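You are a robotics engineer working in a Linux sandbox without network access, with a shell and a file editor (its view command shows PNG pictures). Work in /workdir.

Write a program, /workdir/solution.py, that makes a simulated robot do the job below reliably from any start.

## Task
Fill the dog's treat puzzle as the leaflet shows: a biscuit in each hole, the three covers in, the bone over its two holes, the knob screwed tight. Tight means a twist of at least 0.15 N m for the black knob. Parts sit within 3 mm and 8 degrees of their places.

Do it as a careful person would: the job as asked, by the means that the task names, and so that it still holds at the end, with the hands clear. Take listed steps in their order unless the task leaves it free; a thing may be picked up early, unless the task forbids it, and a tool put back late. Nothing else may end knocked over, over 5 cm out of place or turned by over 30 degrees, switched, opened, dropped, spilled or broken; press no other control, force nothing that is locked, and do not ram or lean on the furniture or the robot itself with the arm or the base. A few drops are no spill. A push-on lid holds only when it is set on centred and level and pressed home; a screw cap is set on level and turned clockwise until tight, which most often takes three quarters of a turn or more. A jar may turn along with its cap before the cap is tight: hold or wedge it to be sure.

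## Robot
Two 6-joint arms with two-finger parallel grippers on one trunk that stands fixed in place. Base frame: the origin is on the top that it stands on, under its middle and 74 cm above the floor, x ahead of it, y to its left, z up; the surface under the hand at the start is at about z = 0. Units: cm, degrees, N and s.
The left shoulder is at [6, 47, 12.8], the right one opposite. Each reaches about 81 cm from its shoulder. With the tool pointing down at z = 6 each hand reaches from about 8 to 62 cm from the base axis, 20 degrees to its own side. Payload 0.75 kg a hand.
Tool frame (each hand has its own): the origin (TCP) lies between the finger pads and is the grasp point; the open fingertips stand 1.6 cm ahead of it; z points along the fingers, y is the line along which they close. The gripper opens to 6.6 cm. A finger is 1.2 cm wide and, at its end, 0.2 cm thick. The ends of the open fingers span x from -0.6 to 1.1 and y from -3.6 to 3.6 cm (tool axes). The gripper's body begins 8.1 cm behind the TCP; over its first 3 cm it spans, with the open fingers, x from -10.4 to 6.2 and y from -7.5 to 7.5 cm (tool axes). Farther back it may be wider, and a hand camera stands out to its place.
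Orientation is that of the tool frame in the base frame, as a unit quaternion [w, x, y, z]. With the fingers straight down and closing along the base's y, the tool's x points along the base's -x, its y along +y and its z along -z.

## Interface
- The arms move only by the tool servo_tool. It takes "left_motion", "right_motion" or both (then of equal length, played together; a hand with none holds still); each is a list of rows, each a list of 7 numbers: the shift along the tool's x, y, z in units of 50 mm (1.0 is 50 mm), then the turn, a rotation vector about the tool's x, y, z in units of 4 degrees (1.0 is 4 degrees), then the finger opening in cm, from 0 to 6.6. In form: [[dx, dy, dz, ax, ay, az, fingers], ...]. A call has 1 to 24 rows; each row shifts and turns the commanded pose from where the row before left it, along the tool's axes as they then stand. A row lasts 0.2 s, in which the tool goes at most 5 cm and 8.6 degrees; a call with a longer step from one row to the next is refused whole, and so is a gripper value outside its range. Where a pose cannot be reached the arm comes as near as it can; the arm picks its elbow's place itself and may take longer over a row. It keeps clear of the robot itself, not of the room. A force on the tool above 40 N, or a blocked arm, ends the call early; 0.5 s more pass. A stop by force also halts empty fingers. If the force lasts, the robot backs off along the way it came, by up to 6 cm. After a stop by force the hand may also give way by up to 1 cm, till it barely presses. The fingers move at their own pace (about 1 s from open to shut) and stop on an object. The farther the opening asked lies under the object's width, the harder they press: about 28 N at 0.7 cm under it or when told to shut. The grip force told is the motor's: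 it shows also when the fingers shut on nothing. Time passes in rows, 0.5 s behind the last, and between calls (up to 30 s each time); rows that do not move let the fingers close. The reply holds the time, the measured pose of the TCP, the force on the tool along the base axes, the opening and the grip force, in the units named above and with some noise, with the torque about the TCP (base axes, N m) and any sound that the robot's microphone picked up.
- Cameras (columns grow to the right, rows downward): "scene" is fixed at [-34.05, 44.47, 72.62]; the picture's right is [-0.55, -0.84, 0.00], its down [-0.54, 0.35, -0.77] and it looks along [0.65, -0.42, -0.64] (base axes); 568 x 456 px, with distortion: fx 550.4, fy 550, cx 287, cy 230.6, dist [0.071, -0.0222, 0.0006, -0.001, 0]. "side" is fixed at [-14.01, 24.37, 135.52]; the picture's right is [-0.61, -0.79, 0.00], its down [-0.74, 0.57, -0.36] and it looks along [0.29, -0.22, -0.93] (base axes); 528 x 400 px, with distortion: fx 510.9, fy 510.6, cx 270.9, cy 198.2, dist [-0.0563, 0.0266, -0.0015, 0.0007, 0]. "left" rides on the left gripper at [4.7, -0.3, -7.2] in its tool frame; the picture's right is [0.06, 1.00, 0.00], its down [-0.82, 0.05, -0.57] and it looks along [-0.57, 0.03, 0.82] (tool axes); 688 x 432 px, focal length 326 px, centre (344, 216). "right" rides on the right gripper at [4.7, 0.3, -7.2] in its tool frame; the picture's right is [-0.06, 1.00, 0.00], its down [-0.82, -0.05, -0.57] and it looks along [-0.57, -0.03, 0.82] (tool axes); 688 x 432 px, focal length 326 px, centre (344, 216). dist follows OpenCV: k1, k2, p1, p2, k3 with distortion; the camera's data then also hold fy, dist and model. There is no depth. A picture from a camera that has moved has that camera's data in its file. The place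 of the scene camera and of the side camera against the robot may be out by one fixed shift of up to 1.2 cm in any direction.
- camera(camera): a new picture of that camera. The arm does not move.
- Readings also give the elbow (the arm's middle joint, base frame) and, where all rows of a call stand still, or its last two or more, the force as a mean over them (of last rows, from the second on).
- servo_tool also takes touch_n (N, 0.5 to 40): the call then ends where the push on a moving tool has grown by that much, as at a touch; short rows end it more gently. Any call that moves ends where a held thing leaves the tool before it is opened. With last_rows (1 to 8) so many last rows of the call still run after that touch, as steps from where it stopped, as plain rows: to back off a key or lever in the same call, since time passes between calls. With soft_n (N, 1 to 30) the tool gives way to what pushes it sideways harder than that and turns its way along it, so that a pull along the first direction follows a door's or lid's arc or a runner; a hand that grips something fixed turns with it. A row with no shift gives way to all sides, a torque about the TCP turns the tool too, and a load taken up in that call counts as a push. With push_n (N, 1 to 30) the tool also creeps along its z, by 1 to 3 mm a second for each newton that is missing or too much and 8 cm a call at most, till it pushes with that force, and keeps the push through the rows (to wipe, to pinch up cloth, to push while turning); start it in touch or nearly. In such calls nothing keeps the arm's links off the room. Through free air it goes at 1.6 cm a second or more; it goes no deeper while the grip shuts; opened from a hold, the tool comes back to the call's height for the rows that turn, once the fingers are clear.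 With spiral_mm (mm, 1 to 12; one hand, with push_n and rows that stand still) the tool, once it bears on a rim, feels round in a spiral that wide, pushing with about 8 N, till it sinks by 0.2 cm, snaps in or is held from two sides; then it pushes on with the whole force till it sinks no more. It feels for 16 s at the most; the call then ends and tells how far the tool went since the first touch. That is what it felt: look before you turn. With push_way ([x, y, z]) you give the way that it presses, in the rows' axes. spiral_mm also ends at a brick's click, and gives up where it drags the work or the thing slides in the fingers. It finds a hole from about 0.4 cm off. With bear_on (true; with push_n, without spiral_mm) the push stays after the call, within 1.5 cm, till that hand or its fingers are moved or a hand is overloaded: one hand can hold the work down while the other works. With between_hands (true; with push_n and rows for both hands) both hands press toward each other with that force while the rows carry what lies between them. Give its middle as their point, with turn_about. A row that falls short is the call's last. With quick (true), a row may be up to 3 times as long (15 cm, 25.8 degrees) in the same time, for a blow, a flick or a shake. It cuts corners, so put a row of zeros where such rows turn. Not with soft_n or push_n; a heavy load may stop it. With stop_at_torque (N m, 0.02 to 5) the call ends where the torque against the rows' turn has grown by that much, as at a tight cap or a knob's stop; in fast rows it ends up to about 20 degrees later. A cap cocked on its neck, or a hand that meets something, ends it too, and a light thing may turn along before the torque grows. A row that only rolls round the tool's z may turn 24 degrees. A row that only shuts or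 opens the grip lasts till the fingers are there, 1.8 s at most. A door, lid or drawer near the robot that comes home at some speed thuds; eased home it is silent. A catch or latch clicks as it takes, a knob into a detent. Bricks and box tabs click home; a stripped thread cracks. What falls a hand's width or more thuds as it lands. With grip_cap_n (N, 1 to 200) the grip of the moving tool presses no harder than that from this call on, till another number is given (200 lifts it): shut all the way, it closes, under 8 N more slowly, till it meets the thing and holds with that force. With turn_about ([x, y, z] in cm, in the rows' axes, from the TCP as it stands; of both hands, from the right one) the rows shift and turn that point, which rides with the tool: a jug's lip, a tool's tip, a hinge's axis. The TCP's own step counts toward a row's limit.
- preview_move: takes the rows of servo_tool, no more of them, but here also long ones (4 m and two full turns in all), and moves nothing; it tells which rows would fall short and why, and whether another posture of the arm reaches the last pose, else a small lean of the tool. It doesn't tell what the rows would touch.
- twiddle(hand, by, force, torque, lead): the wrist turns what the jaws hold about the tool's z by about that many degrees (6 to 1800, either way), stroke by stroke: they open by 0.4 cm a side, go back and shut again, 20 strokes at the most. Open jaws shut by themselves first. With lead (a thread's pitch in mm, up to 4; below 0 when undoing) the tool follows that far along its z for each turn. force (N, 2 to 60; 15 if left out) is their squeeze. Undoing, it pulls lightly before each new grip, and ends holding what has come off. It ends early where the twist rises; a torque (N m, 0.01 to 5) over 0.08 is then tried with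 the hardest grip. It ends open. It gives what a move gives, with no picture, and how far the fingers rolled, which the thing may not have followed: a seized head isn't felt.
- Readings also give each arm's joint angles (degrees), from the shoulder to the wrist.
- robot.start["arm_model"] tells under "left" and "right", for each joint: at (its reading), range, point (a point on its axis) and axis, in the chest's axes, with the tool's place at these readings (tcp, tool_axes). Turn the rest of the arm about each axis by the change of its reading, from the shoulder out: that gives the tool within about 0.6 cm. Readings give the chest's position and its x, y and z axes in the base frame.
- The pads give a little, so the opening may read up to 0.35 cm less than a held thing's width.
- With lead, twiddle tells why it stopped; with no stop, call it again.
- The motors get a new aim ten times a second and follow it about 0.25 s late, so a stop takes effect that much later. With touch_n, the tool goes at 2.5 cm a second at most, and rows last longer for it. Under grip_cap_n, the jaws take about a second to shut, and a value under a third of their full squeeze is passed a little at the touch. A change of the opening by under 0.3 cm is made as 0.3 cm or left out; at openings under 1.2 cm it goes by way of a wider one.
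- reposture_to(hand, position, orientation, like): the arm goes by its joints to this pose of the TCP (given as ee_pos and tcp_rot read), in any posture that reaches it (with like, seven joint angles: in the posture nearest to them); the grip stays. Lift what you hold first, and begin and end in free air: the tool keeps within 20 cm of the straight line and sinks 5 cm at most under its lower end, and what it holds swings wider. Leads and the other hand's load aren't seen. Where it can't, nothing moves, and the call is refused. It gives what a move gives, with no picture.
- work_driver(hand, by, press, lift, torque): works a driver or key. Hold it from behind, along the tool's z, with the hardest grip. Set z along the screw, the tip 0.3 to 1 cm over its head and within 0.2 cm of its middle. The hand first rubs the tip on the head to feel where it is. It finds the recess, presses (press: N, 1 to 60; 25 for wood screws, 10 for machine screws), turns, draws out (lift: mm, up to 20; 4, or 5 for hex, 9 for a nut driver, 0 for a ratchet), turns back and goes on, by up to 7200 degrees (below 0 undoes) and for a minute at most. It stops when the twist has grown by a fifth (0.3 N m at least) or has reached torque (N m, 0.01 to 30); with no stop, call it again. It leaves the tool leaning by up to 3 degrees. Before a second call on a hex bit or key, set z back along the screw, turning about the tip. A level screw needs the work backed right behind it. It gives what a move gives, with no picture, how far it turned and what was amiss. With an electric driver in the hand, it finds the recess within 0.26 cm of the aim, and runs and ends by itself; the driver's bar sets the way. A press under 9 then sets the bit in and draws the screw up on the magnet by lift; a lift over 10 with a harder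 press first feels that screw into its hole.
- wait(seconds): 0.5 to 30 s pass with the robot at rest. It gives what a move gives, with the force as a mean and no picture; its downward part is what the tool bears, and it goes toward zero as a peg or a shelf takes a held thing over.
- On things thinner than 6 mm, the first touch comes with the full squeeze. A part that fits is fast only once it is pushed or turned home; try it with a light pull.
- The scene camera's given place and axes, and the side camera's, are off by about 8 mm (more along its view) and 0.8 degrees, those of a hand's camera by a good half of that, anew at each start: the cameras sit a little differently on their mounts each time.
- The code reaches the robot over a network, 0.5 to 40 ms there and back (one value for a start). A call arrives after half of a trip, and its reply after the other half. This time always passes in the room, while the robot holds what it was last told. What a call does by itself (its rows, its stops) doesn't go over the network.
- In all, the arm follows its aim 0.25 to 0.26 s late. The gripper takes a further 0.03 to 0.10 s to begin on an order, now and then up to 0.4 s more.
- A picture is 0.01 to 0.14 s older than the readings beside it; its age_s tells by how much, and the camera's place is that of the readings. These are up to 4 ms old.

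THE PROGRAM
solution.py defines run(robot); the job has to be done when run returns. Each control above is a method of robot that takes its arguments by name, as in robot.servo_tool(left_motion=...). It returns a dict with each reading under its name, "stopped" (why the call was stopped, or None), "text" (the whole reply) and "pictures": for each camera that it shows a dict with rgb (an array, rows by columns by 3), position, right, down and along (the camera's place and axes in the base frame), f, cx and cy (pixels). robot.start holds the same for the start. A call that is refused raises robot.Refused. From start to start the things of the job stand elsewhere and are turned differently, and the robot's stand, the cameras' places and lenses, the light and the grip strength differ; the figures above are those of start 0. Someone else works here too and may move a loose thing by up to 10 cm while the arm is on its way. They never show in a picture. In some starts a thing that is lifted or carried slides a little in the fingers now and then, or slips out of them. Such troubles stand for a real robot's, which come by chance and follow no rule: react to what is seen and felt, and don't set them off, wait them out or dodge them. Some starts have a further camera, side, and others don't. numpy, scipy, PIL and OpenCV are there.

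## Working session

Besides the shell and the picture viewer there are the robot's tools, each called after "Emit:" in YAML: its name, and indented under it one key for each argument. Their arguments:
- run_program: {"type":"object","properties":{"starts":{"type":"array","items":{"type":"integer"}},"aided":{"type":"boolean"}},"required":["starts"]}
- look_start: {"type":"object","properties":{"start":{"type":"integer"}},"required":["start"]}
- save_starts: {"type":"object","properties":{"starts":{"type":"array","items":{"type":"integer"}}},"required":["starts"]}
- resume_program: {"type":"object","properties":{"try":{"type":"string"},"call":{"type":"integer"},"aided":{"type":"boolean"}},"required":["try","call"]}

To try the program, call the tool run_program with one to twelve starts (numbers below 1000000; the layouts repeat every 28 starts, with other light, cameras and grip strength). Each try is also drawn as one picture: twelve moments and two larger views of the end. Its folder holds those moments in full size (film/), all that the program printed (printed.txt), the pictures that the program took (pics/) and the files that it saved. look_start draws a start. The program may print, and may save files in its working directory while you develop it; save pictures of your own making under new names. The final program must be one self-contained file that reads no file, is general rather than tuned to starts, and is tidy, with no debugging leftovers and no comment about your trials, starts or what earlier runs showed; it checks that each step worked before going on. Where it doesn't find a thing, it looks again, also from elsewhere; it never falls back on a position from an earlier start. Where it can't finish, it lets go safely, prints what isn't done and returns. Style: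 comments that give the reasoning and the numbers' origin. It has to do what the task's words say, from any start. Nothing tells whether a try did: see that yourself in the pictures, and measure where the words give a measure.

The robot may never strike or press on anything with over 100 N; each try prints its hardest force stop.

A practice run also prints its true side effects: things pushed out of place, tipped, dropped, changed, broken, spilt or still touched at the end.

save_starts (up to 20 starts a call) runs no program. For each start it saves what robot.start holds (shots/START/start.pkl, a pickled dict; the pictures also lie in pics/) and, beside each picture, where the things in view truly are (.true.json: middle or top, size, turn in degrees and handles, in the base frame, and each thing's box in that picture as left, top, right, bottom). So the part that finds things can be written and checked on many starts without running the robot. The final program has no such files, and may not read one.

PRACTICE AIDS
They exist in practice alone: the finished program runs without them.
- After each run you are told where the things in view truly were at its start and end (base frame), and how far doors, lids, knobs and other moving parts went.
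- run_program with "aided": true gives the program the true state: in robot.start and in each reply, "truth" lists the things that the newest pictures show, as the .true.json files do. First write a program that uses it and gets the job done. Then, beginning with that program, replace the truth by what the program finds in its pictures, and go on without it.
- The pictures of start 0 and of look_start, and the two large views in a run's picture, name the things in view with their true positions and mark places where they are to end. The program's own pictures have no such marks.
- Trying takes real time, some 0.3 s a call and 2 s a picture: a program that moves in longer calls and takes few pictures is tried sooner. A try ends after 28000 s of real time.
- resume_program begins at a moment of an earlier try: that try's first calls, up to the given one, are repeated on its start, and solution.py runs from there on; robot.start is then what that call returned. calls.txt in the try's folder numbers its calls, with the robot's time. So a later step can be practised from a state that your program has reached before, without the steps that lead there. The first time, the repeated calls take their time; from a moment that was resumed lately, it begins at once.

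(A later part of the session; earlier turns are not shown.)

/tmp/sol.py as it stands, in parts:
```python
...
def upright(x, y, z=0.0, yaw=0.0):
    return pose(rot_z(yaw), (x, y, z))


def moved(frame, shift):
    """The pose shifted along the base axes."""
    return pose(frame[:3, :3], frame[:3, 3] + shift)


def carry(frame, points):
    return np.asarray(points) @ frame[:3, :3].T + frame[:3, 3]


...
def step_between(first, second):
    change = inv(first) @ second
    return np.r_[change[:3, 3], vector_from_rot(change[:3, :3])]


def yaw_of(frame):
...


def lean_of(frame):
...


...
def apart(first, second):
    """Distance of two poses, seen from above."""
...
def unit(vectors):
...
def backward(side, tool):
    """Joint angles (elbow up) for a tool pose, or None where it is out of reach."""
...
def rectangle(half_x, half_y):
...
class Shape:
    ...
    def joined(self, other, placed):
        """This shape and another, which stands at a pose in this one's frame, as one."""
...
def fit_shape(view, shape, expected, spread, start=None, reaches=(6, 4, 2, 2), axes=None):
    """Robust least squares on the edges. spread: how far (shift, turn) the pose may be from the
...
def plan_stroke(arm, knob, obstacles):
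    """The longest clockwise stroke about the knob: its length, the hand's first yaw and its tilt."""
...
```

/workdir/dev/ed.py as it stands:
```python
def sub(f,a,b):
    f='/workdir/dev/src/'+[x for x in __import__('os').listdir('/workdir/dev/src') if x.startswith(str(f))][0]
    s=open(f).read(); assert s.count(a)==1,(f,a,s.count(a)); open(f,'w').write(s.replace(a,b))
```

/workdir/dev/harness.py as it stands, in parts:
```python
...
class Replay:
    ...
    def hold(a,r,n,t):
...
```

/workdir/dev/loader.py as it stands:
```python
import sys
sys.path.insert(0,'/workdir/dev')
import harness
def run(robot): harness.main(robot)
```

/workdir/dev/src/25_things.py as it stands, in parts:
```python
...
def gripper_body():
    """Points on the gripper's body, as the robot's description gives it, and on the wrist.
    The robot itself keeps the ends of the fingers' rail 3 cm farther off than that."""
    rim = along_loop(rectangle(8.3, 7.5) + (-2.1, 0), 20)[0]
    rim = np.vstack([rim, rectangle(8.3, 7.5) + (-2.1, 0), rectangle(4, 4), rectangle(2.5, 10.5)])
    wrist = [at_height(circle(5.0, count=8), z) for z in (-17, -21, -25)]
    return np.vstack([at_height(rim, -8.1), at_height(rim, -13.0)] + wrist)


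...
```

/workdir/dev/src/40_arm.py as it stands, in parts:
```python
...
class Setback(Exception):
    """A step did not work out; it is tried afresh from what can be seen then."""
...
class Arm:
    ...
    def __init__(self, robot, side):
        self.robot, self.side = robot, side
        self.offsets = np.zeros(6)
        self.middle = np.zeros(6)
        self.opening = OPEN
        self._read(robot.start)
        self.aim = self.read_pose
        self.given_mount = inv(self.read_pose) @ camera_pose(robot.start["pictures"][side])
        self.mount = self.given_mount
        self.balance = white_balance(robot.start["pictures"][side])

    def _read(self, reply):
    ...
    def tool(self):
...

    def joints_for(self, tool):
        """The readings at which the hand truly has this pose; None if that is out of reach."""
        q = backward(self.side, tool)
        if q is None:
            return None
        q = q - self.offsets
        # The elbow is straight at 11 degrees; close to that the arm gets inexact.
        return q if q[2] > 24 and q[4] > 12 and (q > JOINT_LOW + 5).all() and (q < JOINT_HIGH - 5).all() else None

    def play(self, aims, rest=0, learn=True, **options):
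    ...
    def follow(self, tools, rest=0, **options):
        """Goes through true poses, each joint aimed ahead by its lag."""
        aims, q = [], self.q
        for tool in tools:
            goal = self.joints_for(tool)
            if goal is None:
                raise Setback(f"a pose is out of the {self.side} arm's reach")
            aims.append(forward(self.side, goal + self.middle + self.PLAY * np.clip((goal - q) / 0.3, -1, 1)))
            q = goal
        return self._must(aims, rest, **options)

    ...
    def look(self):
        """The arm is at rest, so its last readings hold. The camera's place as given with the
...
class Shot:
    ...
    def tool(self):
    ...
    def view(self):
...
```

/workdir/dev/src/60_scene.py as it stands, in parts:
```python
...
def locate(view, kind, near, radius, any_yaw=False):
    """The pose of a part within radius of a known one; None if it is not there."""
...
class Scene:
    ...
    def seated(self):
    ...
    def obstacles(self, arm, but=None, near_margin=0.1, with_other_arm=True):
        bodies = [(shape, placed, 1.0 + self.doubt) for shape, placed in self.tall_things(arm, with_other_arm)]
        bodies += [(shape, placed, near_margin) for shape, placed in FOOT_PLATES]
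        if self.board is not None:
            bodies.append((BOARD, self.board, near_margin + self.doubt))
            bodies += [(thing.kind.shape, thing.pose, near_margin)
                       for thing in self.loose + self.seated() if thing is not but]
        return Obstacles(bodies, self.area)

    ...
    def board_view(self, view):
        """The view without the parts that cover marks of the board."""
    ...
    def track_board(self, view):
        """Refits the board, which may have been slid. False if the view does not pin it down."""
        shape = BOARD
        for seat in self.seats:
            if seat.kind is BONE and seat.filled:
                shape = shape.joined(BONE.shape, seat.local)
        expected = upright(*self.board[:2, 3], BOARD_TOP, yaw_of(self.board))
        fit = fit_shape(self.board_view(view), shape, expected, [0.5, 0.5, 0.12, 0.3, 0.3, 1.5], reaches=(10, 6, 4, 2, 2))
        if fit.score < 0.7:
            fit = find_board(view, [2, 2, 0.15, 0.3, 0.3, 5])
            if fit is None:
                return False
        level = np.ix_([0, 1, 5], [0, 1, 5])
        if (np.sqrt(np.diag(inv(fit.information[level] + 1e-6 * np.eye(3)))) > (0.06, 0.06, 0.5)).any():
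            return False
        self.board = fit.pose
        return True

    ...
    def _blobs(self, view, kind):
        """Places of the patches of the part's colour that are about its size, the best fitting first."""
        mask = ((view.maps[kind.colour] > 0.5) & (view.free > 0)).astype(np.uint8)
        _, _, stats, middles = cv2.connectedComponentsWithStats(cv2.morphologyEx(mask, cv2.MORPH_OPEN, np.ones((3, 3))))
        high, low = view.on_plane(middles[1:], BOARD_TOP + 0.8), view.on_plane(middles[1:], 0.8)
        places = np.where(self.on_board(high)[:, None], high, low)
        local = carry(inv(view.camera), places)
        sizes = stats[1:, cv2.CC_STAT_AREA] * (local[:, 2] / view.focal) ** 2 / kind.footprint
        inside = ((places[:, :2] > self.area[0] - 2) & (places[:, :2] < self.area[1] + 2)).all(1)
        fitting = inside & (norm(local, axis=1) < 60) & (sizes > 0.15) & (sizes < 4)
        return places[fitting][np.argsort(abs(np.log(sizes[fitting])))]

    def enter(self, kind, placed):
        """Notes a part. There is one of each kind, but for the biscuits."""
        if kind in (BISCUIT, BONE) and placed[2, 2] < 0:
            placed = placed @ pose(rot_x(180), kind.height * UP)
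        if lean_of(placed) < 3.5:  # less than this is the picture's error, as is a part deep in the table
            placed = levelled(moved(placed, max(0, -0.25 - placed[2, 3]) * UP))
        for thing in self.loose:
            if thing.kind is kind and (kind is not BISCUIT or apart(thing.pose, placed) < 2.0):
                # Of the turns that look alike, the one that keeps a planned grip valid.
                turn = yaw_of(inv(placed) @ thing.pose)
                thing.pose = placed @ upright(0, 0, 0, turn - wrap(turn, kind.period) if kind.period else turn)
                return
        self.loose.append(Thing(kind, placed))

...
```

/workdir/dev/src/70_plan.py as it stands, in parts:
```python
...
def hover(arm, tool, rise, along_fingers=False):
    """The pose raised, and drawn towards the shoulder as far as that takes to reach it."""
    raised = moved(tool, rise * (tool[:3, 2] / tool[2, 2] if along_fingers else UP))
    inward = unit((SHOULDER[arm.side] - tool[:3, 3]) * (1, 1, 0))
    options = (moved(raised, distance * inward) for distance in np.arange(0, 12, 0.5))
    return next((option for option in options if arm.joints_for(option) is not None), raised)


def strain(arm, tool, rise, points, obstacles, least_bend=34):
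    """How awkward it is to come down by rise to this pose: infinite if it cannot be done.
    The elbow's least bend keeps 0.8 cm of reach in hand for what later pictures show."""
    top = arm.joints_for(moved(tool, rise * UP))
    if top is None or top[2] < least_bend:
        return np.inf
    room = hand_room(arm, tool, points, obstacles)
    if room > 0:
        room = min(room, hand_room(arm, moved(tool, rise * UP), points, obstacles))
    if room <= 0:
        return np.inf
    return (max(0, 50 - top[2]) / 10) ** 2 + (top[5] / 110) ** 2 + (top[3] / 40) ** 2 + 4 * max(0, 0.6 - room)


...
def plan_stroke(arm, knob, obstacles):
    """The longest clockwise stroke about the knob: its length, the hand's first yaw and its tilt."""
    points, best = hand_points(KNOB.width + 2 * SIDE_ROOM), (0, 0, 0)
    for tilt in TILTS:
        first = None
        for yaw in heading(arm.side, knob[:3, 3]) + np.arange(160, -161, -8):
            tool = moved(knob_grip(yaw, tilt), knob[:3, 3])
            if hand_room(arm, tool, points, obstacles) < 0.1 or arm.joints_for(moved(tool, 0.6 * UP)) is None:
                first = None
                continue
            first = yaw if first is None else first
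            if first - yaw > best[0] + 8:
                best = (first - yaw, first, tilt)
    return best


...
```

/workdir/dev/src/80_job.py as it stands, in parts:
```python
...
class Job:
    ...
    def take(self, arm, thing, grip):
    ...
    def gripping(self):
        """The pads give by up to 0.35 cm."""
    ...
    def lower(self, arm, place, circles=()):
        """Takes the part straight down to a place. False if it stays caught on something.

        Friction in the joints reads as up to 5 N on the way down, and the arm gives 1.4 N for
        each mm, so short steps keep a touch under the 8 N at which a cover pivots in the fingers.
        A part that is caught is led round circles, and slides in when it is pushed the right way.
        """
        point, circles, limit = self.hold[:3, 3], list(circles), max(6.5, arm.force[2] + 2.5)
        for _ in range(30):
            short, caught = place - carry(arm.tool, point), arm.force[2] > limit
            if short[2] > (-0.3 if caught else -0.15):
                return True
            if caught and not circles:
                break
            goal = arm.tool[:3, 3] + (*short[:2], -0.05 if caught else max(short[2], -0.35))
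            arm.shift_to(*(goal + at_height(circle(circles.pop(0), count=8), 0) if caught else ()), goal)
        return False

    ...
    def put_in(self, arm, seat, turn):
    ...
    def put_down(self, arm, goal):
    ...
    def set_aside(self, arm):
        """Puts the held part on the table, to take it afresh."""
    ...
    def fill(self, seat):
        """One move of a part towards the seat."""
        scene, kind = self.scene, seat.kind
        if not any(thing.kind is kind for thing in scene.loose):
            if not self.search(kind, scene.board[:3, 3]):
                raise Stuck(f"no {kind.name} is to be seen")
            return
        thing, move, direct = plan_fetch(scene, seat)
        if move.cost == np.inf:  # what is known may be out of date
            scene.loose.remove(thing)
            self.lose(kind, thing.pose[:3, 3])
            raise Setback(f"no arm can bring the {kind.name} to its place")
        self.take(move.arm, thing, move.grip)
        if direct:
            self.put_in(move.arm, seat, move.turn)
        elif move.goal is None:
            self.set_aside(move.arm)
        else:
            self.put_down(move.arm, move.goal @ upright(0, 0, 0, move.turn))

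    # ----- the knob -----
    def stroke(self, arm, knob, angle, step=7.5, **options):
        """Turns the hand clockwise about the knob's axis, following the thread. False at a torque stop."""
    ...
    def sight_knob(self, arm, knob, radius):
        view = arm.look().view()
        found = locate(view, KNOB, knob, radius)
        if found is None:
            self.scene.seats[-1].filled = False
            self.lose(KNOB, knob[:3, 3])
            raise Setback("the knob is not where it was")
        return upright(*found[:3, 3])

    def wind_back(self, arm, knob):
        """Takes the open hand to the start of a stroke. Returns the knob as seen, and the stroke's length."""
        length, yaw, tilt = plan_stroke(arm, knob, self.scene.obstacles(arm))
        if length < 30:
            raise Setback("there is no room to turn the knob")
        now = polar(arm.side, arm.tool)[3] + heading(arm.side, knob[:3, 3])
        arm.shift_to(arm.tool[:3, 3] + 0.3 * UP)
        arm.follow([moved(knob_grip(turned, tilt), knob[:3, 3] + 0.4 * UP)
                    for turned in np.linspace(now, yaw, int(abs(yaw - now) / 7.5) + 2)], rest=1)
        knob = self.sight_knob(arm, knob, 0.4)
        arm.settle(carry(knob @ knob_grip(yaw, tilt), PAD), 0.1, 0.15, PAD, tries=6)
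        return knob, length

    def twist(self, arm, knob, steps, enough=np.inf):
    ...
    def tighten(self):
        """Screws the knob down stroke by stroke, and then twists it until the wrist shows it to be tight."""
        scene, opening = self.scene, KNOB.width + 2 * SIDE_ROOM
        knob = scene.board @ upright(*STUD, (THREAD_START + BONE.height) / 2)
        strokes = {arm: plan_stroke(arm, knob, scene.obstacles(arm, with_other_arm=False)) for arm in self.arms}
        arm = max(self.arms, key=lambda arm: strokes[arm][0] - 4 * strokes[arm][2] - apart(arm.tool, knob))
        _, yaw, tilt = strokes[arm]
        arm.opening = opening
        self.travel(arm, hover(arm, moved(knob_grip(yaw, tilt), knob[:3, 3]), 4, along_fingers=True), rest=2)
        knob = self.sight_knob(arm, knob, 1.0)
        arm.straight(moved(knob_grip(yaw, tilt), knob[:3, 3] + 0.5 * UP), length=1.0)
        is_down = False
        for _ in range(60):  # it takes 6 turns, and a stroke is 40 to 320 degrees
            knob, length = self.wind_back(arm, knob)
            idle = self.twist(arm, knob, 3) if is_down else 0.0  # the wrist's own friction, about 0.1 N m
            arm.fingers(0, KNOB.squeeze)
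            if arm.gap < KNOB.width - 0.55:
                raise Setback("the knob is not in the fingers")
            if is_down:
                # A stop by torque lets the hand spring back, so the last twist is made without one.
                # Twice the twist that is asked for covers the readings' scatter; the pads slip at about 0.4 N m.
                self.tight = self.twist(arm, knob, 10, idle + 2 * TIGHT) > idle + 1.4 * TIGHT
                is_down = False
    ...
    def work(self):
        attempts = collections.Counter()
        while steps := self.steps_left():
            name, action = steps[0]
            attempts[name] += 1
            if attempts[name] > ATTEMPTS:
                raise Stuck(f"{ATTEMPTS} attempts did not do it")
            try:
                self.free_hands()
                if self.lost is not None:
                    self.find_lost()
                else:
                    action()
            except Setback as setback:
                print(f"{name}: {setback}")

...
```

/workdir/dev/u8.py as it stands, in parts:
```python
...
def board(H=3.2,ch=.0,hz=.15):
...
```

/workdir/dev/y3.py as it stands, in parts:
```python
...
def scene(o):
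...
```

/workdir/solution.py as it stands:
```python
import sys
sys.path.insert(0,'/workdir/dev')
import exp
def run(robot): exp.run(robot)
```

```bash
cd /workdir/dev; cat y6.py; echo ----; cat z14.py; echo ----; cat z12.py
```

```text
# offline planning over all layouts
from lib import *
import json,pickle,time,sys
class R: pass
def setup(s):
    r=R(); r.start=pickle.load(open(f'/workdir/shots/{s}/start.pkl','rb')); job=S.Job(r); sc=job.scene; sc.doubt=0
    T={}
    for f in glob.glob(f'/workdir/shots/{s}/pics/*.true.json'):
        for t in json.load(open(f))['things']: T[(t['name'],tuple(t['centre']))]=t
    for t in T.values():
        n=t['name']; P=S.upright(*t['centre'][:2],0,t['yaw'])
        if 'board' in n: sc.board=S.moved(P,3.5*S.UP)
        elif 'leaflet' in n: sc.leaflet=S.upright(*t['centre'][:2],0,t['yaw']+90)@S.upright(-9.65,0)
        else:
            k=[k for k in S.KINDS if k.name in n][-1] if 'biscuit' in n else [k for k in S.KINDS if k.name in n][0]
            if k is S.TRIANGLE_COVER: P=P@S.upright(0,-.475)
            sc.enter(k,P)
    return job
if __name__=='__main__':
  for s in range(int(sys.argv[1]),int(sys.argv[2])):
    job=setup(s); sc=job.scene; out=[]; t0=time.time(); tm=0
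    for seat in sc.seats:
        o=''
        for k in range(4):
            if not any(t.kind is seat.kind for t in sc.loose): o+='missing'; break
            t1=time.time(); thing,mv,direct=S.plan_fetch(sc,seat); tm=max(tm,time.time()-t1)
            if mv.cost==np.inf: o+='INF'; break
            o+='%s%.0f%s'%(mv.arm.side[0],mv.cost,'' if direct else '>')
            if direct: sc.loose.remove(thing); seat.filled=True; break
            thing.pose=mv.goal@S.upright(0,0,0,mv.turn)
        out.append(o)
    knob=sc.board@S.upright(*S.STUD,2)
    st=[S.plan_stroke(a,knob,sc.obstacles(a,with_other_arm=False)) for a in job.arms]
    print(s,' '.join(out),'|',[(int(a),c) for a,b,c in st],'%.0fs max %.0f'%(time.time()-t0,tm),flush=True)
----
from z12 import *
class Rb: start=rep('021.5').start
job=S.Job(Rb); job.scene.doubt=0; a=job.arms[0]; pts=S.hand_points(4.0); sh=S.SHOULDER['left']*(1,1,0); base=list(S.ROBOT_PARTS)
for R0,H in ((0,0),(7,8),(8,7),(8,9),(8.5,8),(9,6),(9,8)):
    S.ROBOT_PARTS[:]=base+([S.rod(sh,sh+H*S.UP,R0)] if H else []); ob=job.scene.obstacles(a,with_other_arm=False)
    def mine(b,z,t,y):
        for r in np.arange(26,5,-.25):
            if S.hand_room(a,S.hand_pose(sh+S.rot_z(b)@(r,0,z),b+y,t),pts,ob)<=0: return r+.25
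        return 6
    K=[k for k in B if k[1]<7 and abs(k[3])<130]; d=np.array([mine(*k)-B[k] for k in K])
    print(R0,H,np.percentile(d,[0,5,25,50,90]),'straight',[mine(-10,2.4,t,0) for t in (-32,-24,-16,0)],[K[i] for i in np.argsort(d)[:3]])
print([B[-65,2.4,t,0] for t in (-32,-16,0)])
----
from lib import *
import pickle,re,collections
R=pickle.load(open('/workdir/runs/022_start0/prev.pkl','rb')); B={}; why=collections.Counter()
for b,z,t,y,rs,txt in R:
    m=re.search(r'\(row (\d+): (.*?); short by ([\d.]+) cm and ([\d.]+)',txt)
    if not m: B[b,z,t,y]=6; why['none']+=1; continue
    why[m[2]]+=1; r=rs[int(m[1])-1]; B[b,z,t,y]=99 if r is None else r+float(m[3])
if __name__=='__main__':
  print(why)
  class Rb: start=rep('021.5').start
  job=S.Job(Rb); job.scene.doubt=0; a=job.arms[0]; ob=job.scene.obstacles(a,with_other_arm=False); pts=S.hand_points(4.0); sh=S.SHOULDER['left']*(1,1,0)
  def mine(b,z,t,y):
    for r in np.arange(28,5,-.5):
        if S.hand_room(a,S.hand_pose(sh+S.rot_z(b)@(r,0,z),b+y,t),pts,ob)<=0: return r+.5
    return 6
  for z in (2.4,6,11):
    print('z',z,'yaw -150..150: robot | mine')
    for t in (-32,-16,0,16,32): print('%3d'%t,' '.join('%4.1f'%B[-20,z,t,y] for y in range(-150,151,30)),'|',' '.join('%4.1f'%mine(-20,z,t,y) for y in range(-150,151,30)))
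  print(max(abs(B[-20,z,t,y]-B[-65,z,t,y]) for b,z,t,y in B))
```

```bash
cd /workdir/dev; OMP_NUM_THREADS=1 python z14.py; OMP_NUM_THREADS=1 python z12.py; for s in 4 11 14; do grep -n "SETBACK\|plan_fetch\|  ! call" ../runs/021_start$s/out.txt | cut -c1-260 | tail -12; echo; done
```

```text
0 0 [-4.5  -1.71 -0.25  0.72  3.  ] straight [np.float64(12.25), np.float64(12.25), np.float64(12.0), np.float64(13.5)] [(-20, 6, -32, -30), (-65, 6, -32, 30), (-20, 6, -32, 0)]
7 8 [-3.5  -1.7  -0.2   0.75  3.  ] straight [np.float64(12.25), np.float64(12.25), np.float64(12.0), np.float64(13.5)] [(-20, 6, -32, -30), (-65, 6, -32, 30), (-20, 6, -32, 30)]
8 7 [-2.6  -1.65 -0.15  0.83  3.  ] straight [np.float64(12.25), np.float64(12.25), np.float64(12.0), np.float64(13.5)] [(-20, 2.4, -32, -60), (-20, 6, -32, -30), (-65, 6, -32, 30)]
8 9 [-2.6  -1.65 -0.15  0.92  3.06] straight [np.float64(12.25), np.float64(12.25), np.float64(12.0), np.float64(13.5)] [(-20, 2.4, -32, -60), (-20, 6, -32, -30), (-65, 6, -32, 30)]
8.5 8 [-2.6  -1.45 -0.05  0.9   3.06] straight [np.float64(12.25), np.float64(12.25), np.float64(12.0), np.float64(13.5)] [(-20, 2.4, -32, -60), (-20, 6, -32, -60), (-65, 2.4, -32, 60)]
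9 6 [-2.1  -1.36 -0.16  0.75  3.06] straight [np.float64(12.25), np.float64(12.25), np.float64(12.0), np.float64(13.5)] [(-20, 2.4, -32, -60), (-65, 2.4, -32, 60), (-20, 6, -32, 60)]
9 8 [-2.1  -1.25  0.04  1.03  3.5 ] straight [np.float64(12.25), np.float64(12.25), np.float64(12.0), np.float64(13.5)] [(-20, 2.4, -32, -60), (-20, 6, -32, -60), (-20, 6, -32, 60)]
[11.5, 11.9, 13.4]
Counter({"the arm would meet the robot's body": 330})
z 2.4 yaw -150..150: robot | mine
-32 24.1 20.6 17.7 16.1 13.7 11.7 12.8 15.2 17.2 20.4 24.1 | 24.5 20.5 17.5 13.5 13.5 12.0 13.0 14.0 17.5 20.5 24.5
-16 18.2 18.5 17.4 17.1 14.6 12.0 13.8 16.6 17.4 18.4 20.5 | 23.5 19.5 18.0 16.0 13.0 12.0 13.0 16.0 18.0 20.0 23.0
  0 15.1 17.7 17.3 18.1 16.3 13.5 15.2 17.7 17.4 17.8 16.2 | 20.0 17.0 17.5 17.0 15.5 14.0 15.5 17.0 17.5 17.0 20.0
 16 13.8 16.5 17.3 18.5 17.5 18.9 17.7 18.6 17.4 17.0 14.4 | 17.0 17.0 18.0 20.0 19.0 17.5 19.0 19.5 18.0 17.0 17.0
 32 12.5 15.1 17.3 20.2 19.3 21.0 19.0 20.5 17.8 16.0 13.4 | 14.0 16.5 17.5 20.5 22.0 28.5 22.0 20.5 17.5 16.5 13.5
z 6 yaw -150..150: robot | mine
-32 19.4 18.4 16.8 15.7 14.5 12.6 13.7 15.2 16.2 18.2 22.1 | 24.5 20.5 17.5 13.5 10.0  8.5 10.0 13.5 17.5 20.5 24.5
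-16 14.9 17.1 16.5 16.2 14.1 12.4 13.5 15.6 16.4 17.2 15.8 | 23.5 19.5 18.0 16.0 13.0 11.5 13.0 16.0 18.0 20.0 23.0
  0 13.9 16.2 16.4 16.7 14.9 12.5 13.9 16.2 16.5 16.7 14.9 | 20.0 17.0 17.5 17.0 15.5 14.0 15.5 17.0 17.5 17.0 20.0
 16 13.1 15.6 16.4 17.4 15.7 13.1 14.7 17.1 16.6 16.1 14.0 | 17.0 17.0 18.0 20.0 19.0 17.5 19.0 19.5 18.0 17.0 17.0
 32 13.1 15.0 16.3 18.3 17.7 16.2 16.8 18.5 16.7 15.6 13.9 | 12.5 15.5 17.5 20.5 22.0 21.0 22.0 20.5 17.5 15.0 11.5
z 11 yaw -150..150: robot | mine
-32 13.4 12.9 11.0 10.4  9.0  7.4  9.0 10.7 10.5 12.0 13.2 | 24.5 20.0 13.5 11.0 10.0  8.5 10.0 11.0 13.5 20.0 24.5
-16 10.6 10.8 10.4 10.0  9.1  7.2  8.7 10.5 10.6  9.8  9.3 | 22.0 17.0 13.0 12.5  9.5  8.5  9.5 12.0 13.0 17.5 22.0
  0  8.1  9.7 10.1 10.2  8.9  6.8  8.7  9.9 10.2 10.0  8.3 | 11.5 13.5 12.5 13.5 11.0  8.0 11.0 13.5 12.5 14.0 11.5
 16  8.1 10.1 10.6  9.9  9.4  6.8 10.4 10.7 10.3  9.6  8.4 | 10.0 12.5 13.0 17.0 17.5 16.0 17.5 17.0 13.0 12.5  9.5
 32  8.4 10.4 10.6 12.1 13.1 11.5 13.4 12.8 10.9  9.8  8.5 |  9.0 11.0 13.5 20.0 19.0 17.5 19.0 20.0 13.5 11.0  9.5
3.6000000000000014
236:#356   plan_fetch second biscuit under the bone -> (biscuit[18.13 39.16 0.00|-0.0 0.0] move(9.6 left tilt 0 turn 20)[10.00 -1.00 0.00|0.0 0.0] False) cpu 0.6
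240:   ! call 362 servo_tool None ["left hand out of reach, approached as far as the arm can: row 1 (row 1: the arm would meet the robot's body; short by 0.4 cm and 0.0 degrees)"]
241:#362 SETBACK in settle: the left arm was stopped: out of reach
243:#364   plan_fetch second biscuit under the bone -> (biscuit[18.10 39.14 -0.00|-0.0 0.0] move(9.6 left tilt 0 turn 20)[10.00 -1.00 0.00|0.0 0.0] False) cpu 0.5
247:   ! call 370 servo_tool None ["left hand out of reach, approached as far as the arm can: row 1 (row 1: the arm would meet the robot's body; short by 0.4 cm and 0.0 degrees)"]
248:#370 SETBACK in settle: the left arm was stopped: out of reach
250:#372   plan_fetch second biscuit under the bone -> (biscuit[18.08 39.16 -0.07|-0.0 0.0] move(9.7 left tilt 0 turn 20)[10.00 -1.00 0.00|0.0 0.0] False) cpu 0.6
254:   ! call 378 servo_tool None ["left hand out of reach, approached as far as the arm can: row 1 (row 1: the arm would meet the robot's body; short by 0.3 cm and 0.0 degrees)"]
255:#378 SETBACK in settle: the left arm was stopped: out of reach
257:#380   plan_fetch second biscuit under the bone -> (biscuit[18.10 39.14 -0.04|-0.0 0.0] move(9.6 left tilt 0 turn 20)[10.00 -1.00 0.00|0.0 0.0] False) cpu 0.5
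261:   ! call 385 servo_tool None ["left hand out of reach, approached as far as the arm can: row 1 (row 1: the arm would meet the robot's body; short by 0.3 cm and 0.0 degrees)"]
262:#385 SETBACK in settle: the left arm was stopped: out of reach

165:#196   plan_fetch second biscuit under the bone -> (biscuit[16.74 33.67 -0.09|-0.0 0.0] move(9.3 left tilt 24 turn 150)[32.83 -12.58 1.10|-92.2 0.2] True) cpu 0.2
168:   ! call 199 servo_tool None ["left hand out of reach, approached as far as the arm can: row 1 (row 1: the arm would meet the robot's body; short by 0.3 cm and 0.0 degrees)"]
169:#199 SETBACK in take: the left arm was stopped: out of reach
171:#201   plan_fetch second biscuit under the bone -> (biscuit[16.75 33.63 -0.10|-0.0 0.0] move(9.3 left tilt 24 turn 150)[32.83 -12.58 1.10|-92.2 0.2] True) cpu 0.2
174:   ! call 204 servo_tool None ["left hand out of reach, approached as far as the arm can: row 2 (row 2: the arm would meet the robot's body; short by 1.7 cm and 1.0 degrees)"]
175:#204 SETBACK in take: the left arm was stopped: out of reach
177:#206   plan_fetch second biscuit under the bone -> (biscuit[16.73 33.64 -0.11|-0.0 0.0] move(9.4 left tilt 24 turn 150)[32.83 -12.58 1.10|-92.2 0.2] True) cpu 0.2
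180:   ! call 209 servo_tool None ["left hand out of reach, approached as far as the arm can: row 1 (row 1: the arm would meet the robot's body; short by 0.4 cm and 0.0 degrees)"]
181:#209 SETBACK in take: the left arm was stopped: out of reach
183:#211   plan_fetch second biscuit under the bone -> (biscuit[16.76 33.62 -0.11|-0.0 0.0] move(9.4 left tilt 24 turn 150)[32.83 -12.58 1.10|-92.2 0.2] True) cpu 0.2
186:   ! call 214 servo_tool None ["left hand out of reach, approached as far as the arm can: row 2 (row 2: the arm would meet the robot's body; short by 1.7 cm and 1.0 degrees)"]
187:#214 SETBACK in take: the left arm was stopped: out of reach

269:#401   plan_fetch second biscuit under the bone -> (biscuit[4.13 74.75 4.19|-34.9 74.0] move(5.0 left tilt -8 turn 70)[29.88 7.41 0.97|-92.1 0.2] True) cpu 0.1
271:#401 SETBACK in take: the left arm has no clear way
273:#401   plan_fetch second biscuit under the bone -> (biscuit[4.13 74.75 4.19|-34.9 74.0] move(5.0 left tilt -8 turn 70)[29.88 7.41 0.97|-92.1 0.2] True) cpu 0.1
275:#401 SETBACK in take: the left arm has no clear way
277:#401   plan_fetch second biscuit under the bone -> (biscuit[4.13 74.75 4.19|-34.9 74.0] move(5.0 left tilt -8 turn 70)[29.88 7.41 0.97|-92.1 0.2] True) cpu 0.1
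279:#401 SETBACK in take: the left arm has no clear way
281:#401   plan_fetch second biscuit under the bone -> (biscuit[4.13 74.75 4.19|-34.9 74.0] move(5.0 left tilt -8 turn 70)[29.88 7.41 0.97|-92.1 0.2] True) cpu 0.1
283:#401 SETBACK in take: the left arm has no clear way
285:#401   plan_fetch second biscuit under the bone -> (biscuit[4.13 74.75 4.19|-34.9 74.0] move(5.0 left tilt -8 turn 70)[29.88 7.41 0.97|-92.1 0.2] True) cpu 0.1
287:#401 SETBACK in take: the left arm has no clear way
289:#401   plan_fetch second biscuit under the bone -> (biscuit[4.13 74.75 4.19|-34.9 74.0] move(5.0 left tilt -8 turn 70)[29.88 7.41 0.97|-92.1 0.2] True) cpu 0.1
291:#401 SETBACK in take: the left arm has no clear way
```

```bash
cd /workdir/dev; cat > e2.py <<'EOF'
from ed import sub
# rail corners
sub(25,'rectangle(4, 4), rectangle(2.5, 10.5)])','rectangle(4, 4), rectangle(4, 10.5)])')
# lenient follow
sub(40,'''    def joints_for(self, tool):
        """The readings at which the hand truly has this pose; None if that is out of reach."""
        q = backward(self.side, tool)
        if q is None:
            return None
        q = q - self.offsets
        # The elbow is straight at 11 degrees; close to that the arm gets inexact.
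        return q if q[2] > 24 and q[4] > 12 and (q > JOINT_LOW + 5).all() and (q < JOINT_HIGH - 5).all() else None
''','''    def joints_for(self, tool, spare=1.0):
        """The readings at which the hand truly has this pose; None if that is out of reach.
        spare scales the margins, which plans need to be wider than the moves that follow them."""
        q = backward(self.side, tool)
        if q is None:
            return None
        q = q - self.offsets
        # The elbow is straight at 11 degrees and the wrist at 0; close to that the arm gets inexact.
        bent = q[2] > 11 + 13 * spare and q[4] > 12 * spare
        return q if bent and (q > JOINT_LOW + 5 * spare).all() and (q < JOINT_HIGH - 5 * spare).all() else None
''')
sub(40,'''            goal = self.joints_for(tool)
            if goal is None:
                raise Setback(f"a pose''','''            goal = self.joints_for(tool, spare=0.3)
            if goal is None:
                raise Setback(f"a pose''')
sub(40,'''        self.opening = OPEN
        self._read(robot.start)''','''        self.opening = OPEN
        self.shunned = []  # poses at which the present step has failed
        self._read(robot.start)''')
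# scene
sub(60,'''for thing in self.loose + self.seated() if thing is not but]''','''for thing in self.loose + self.seated() if but not in (thing, thing.kind)]''')
sub(60,'''        shape = BOARD
        for seat in self.seats:
            if seat.kind is BONE and seat.filled:
                shape = shape.joined(BONE.shape, seat.local)
        expected = upright(*self.board[:2, 3], BOARD_TOP, yaw_of(self.board))
        fit = fit_shape(self.board_view(view), shape, expected, [0.5, 0.5, 0.12, 0.3, 0.3, 1.5], reaches=(10, 6, 4, 2, 2))
''','''        shapes = [BOARD]
        if any(thing.kind is BONE for thing in self.seated()):  # it hides two holes, and may swing round the stud
            shapes = [BOARD.joined(BONE.shape, upright(*STUD, 0, turn)) for turn in np.arange(-9, 9.1, 1.5)]
        expected, marks = upright(*self.board[:2, 3], BOARD_TOP, yaw_of(self.board)), self.board_view(view)
        fit = max((fit_shape(marks, shape, expected, [0.5, 0.5, 0.12, 0.3, 0.3, 1.5], reaches=(10, 6, 4, 2, 2))
                   for shape in shapes), key=lambda fit: fit.count)
''')
sub(60,'''        inside = ((places[:, :2] > self.area[0] - 2) & (places[:, :2] < self.area[1] + 2)).all(1)
''','''        inside = ((places[:, :2] > self.area[0]) & (places[:, :2] < self.area[1])).all(1)
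''')
sub(60,'''        for thing in self.loose:
            if thing.kind is kind and (kind is not BISCUIT or''','''        for seat in self.seats:
            if seat.kind is kind is BISCUIT and lean_of(placed) < 20 and norm(step_between(self.board @ seat.local, placed)[:3]) < 0.8:
                seat.filled = True
                return
        for thing in self.loose:
            if thing.kind is kind and (kind is not BISCUIT or''')
# plan
sub(70,'''    raised = moved(tool, rise * (tool[:3, 2] / tool[2, 2] if along_fingers else UP))
    inward = unit((SHOULDER[arm.side] - tool[:3, 3]) * (1, 1, 0))
    options = (moved(raised, distance * inward) for distance in np.arange(0, 12, 0.5))
''','''    raised = moved(tool, rise * (tool[:3, 2] / tool[2, 2] if along_fingers else UP))
    inward = (SHOULDER[arm.side] - tool[:3, 3]) * (1, 1, 0)
    # Close to the shoulder it is drawn away instead, as the column bulges where the arm begins.
    first = -0.25 * rise if norm(inward) < 19 else 0
    options = (moved(raised, distance * unit(inward)) for distance in np.arange(first, 12, 0.5))
''')
sub(70,'''    return (max(0, 50 - top[2]) / 10) ** 2 + (top[5] / 110) ** 2 + (top[3] / 40) ** 2 + 4 * max(0, 0.6 - room)
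''','''    failures = [step_between(failed, tool) for failed in arm.shunned]
    cost = sum(12 * np.exp(-(norm(step[:3]) / 5) ** 2 - (norm(step[3:]) / 20) ** 2) for step in failures)
    return cost + (max(0, 50 - top[2]) / 10) ** 2 + (top[5] / 110) ** 2 + (top[3] / 40) ** 2 + 4 * max(0, 0.6 - room)
''')
sub(70,'''arm.joints_for(moved(tool, 0.6 * UP)) is None:''','''arm.joints_for(moved(tool, 0.6 * UP), spare=1.6) is None:''')
# job
sub(80,'''        self.take(move.arm, thing, move.grip)
        if direct:
            self.put_in(move.arm, seat, move.turn)
        elif move.goal is None:
            self.set_aside(move.arm)
        else:
            self.put_down(move.arm, move.goal @ upright(0, 0, 0, move.turn))
''','''        place = thing.pose
        try:
            self.take(move.arm, thing, move.grip)
            if move.goal is None:
                self.set_aside(move.arm)
                return
            place = move.goal @ upright(0, 0, 0, move.turn)
            if direct:
                self.put_in(move.arm, seat, move.turn)
            else:
                self.put_down(move.arm, place)
        except Setback:
            if thing in scene.loose or (thing is self.held and self.gripping()):  # not for want of the part
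                move.arm.shunned.append(place @ move.grip)
            raise
''')
sub(80,'''            attempts[name] += 1
''','''            attempts[name] += 1
            for arm in self.arms if attempts[name] == 1 else ():
                arm.shunned.clear()
''')
sub(80,'''        A part that is caught is led round circles, and slides in when it is pushed the right way.
        """
        point, circles, limit = self.hold[:3, 3], list(circles), max(6.5, arm.force[2] + 2.5)
        for _ in range(30):
            short, caught = place - carry(arm.tool, point), arm.force[2] > limit
''','''        A part that is caught is led round circles, and slides in when it is pushed the right way.
        From 0.45 cm down its seat guides it, and to steer against that would shove the board.
        """
        point, circles, limit = self.hold[:3, 3], list(circles), max(6.5, arm.force[2] + 2.5)
        guided = carry(arm.tool, point)[2] - 0.45
        for _ in range(30):
            at, caught = carry(arm.tool, point), arm.force[2] > limit
            short = (place - at) * (UP if at[2] < guided else 1)
''')
sub(80,'''        view = arm.look().view()
        found = locate(view, KNOB, knob, radius)
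''','''        view = arm.look().view()
        if radius > 0.5:
            self.scene.track_board(view)
        found = locate(view, KNOB, knob, radius)
''')
sub(80,'''    def wind_back(self, arm, knob):
        """Takes the open hand to the start of a stroke. Returns the knob as seen, and the stroke's length."""
        length, yaw, tilt = plan_stroke(arm, knob, self.scene.obstacles(arm))
        if length < 30:
            raise Setback("there is no room to turn the knob")
        now =''','''    def wind_back(self, arm, knob, yaw, tilt):
        """Takes the open hand to the start of a stroke. Returns the knob as seen from there."""
        now =''')
sub(80,'''        return knob, length
''','''        return knob
''')
sub(80,'''        strokes = {arm: plan_stroke(arm, knob, scene.obstacles(arm, with_other_arm=False)) for arm in self.arms}
        arm = max(self.arms, key=lambda arm: strokes[arm][0] - 4 * strokes[arm][2] - apart(arm.tool, knob))
        _, yaw, tilt = strokes[arm]
        arm.opening''','''        strokes = {arm: plan_stroke(arm, knob, scene.obstacles(arm, KNOB, with_other_arm=False)) for arm in self.arms}
        arm = max(self.arms, key=lambda arm: strokes[arm][0] - 4 * strokes[arm][2] - apart(arm.tool, knob))
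        length, yaw, tilt = strokes[arm]
        if length < 30:
            raise Setback("there is no room to turn the knob")
        arm.opening''')
sub(80,'''            knob, length = self.wind_back(arm, knob)
''','''            knob = self.wind_back(arm, knob, yaw, tilt)
''')
sub(80,'''        view = arm.look().view()
        if radius > 0.5:
            self.scene.track_board(view)
        found = locate(view, KNOB, knob, radius)
''','''        found = locate(arm.look().view(), KNOB, knob, radius)
''')
EOF
python e2.py; (OMP_NUM_THREADS=1 python y6.py 0 14 > /tmp/a.txt &  OMP_NUM_THREADS=1 python y6.py 14 28 > /tmp/b.txt; wait); cat /tmp/a.txt /tmp/b.txt
```

```text
0 l2 l2 l2 l2 l3 r5 r0 r0 l2 l1 | [(320, 0), (160, 16)] 3s max 1
1 l2 l2 l2 l2 l3 r2 r0 r1 l4 l0 | [(320, 0), (320, 0)] 3s max 1
2 l2 l2 l7 l2 l7 r0 r0 r0 l4 r0 | [(144, 24), (320, 0)] 3s max 1
3 l2 l3 l10>r3 l2 l9 r0 r0 r0 l4 r1 | [(144, 32), (320, 0)] 4s max 1
4 r4 r7 l10>r3 l4 l10>r3 r7 r0 r0 l11>r2 r0 | [(112, 32), (320, 0)] 4s max 1
5 l2 l2 l3 l2 l3 r4 r0 r0 l1 r1 | [(312, 0), (320, 0)] 3s max 1
6 l2 l2 l2 l2 l3 l0 r4 r0 l2 r2 | [(320, 0), (144, 32)] 4s max 1
7 l2 r2 r2 l2 r4 r1 r0 r1 l4 r3 | [(144, 24), (320, 0)] 5s max 1
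8 l2 l2 l3 l3 r4 r0 r0 r0 l1 r0 | [(320, 0), (320, 0)] 3s max 1
9 l2 l2 l2 l2 r4 r6 r1 r3 l2 r3 | [(320, 0), (128, 32)] 3s max 1
10 l3 l2 l2 l2 l2 r0 r1 r0 l2 r0 | [(320, 0), (320, 0)] 3s max 1
11 l2 l3 r3 l3 r7 r0 r0 r0 l5 r0 | [(120, 24), (320, 0)] 3s max 1
12 l2 l2 l2 l2 l3 l1 r2 r0 l2 r5 | [(320, 0), (112, 32)] 3s max 1
13 l2 l2 l2 l4 l3 r1 r0 r0 l11>r4 r1 | [(144, 24), (320, 0)] 4s max 1
14 l2 l2 l2 l3 l3 l0 r3 r0 l2 r7 | [(320, 0), (96, 32)] 3s max 1
15 l2 l2 l2 l3 l3 r5 r2 r1 l2 r1 | [(320, 0), (312, 0)] 3s max 1
16 l2 l2 r3 l2 l4 r0 r7 r2 l2 l1 | [(320, 0), (320, 0)] 4s max 1
17 l2 l2 l2 l2 l2 r0 r0 r1 l2 r3 | [(320, 0), (120, 32)] 3s max 1
18 l2 l2 l3 l2 l3 r2 r1 r0 l1 r1 | [(320, 0), (160, 24)] 3s max 1
19 l2 l2 l3 l2 l4 r0 r0 r3 l2 r0 | [(320, 0), (320, 0)] 3s max 1
20 l2 l2 r2 l2 l3 r5 r0 r0 l1 l0 | [(320, 0), (144, 24)] 4s max 1
21 l3 l2 l2 l4 l3 r0 r0 r1 l7 r0 | [(144, 24), (320, 0)] 3s max 1
22 l2 l2 l2 l3 l3 r2 r1 r4 l3 r0 | [(320, 0), (320, 0)] 3s max 1
23 l2 l2 l2 l2 l3 r3 r0 r0 l1 l1 | [(320, 0), (320, 0)] 3s max 1
24 l6 l2 l2 l2 l5 r0 r0 r1 l1 r0 | [(320, 0), (320, 0)] 4s max 1
25 l2 r2 r3 l3 r4 r0 r8 r8 l5 r0 | [(128, 32), (320, 0)] 4s max 1
26 r3 l2 l2 l2 l2 r1 r5 r8>l0 l1 r1 | [(320, 0), (160, 16)] 4s max 1
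27 l2 l2 l3 l2 l3 r0 r0 r0 l2 r2 | [(320, 0), (144, 24)] 3s max 1
```

```bash
cd /workdir; cp dev/loader.py solution.py; cat dev/summ.py
```

```text
import sys,glob,re
for d in sorted(glob.glob('/workdir/runs/%s_start*'%sys.argv[1]),key=lambda d:int(d.split('start')[1])):
    print('==',d.split('/')[-1])
    L=open(d+'/out.txt').read().split('\n')
    for i,l in enumerate(L):
        if re.search(r'SETBACK|^   ! |Error|^exit|^calls|^twist|^idle|^Not|^Done|^Giving|examine|find_lost|search|lower.*False|check_seat.*False|set_aside|put_down',l) and 'torque grew' not in l: print(re.sub(r' +',' ',l.split(" ['")[0])[:170])
```

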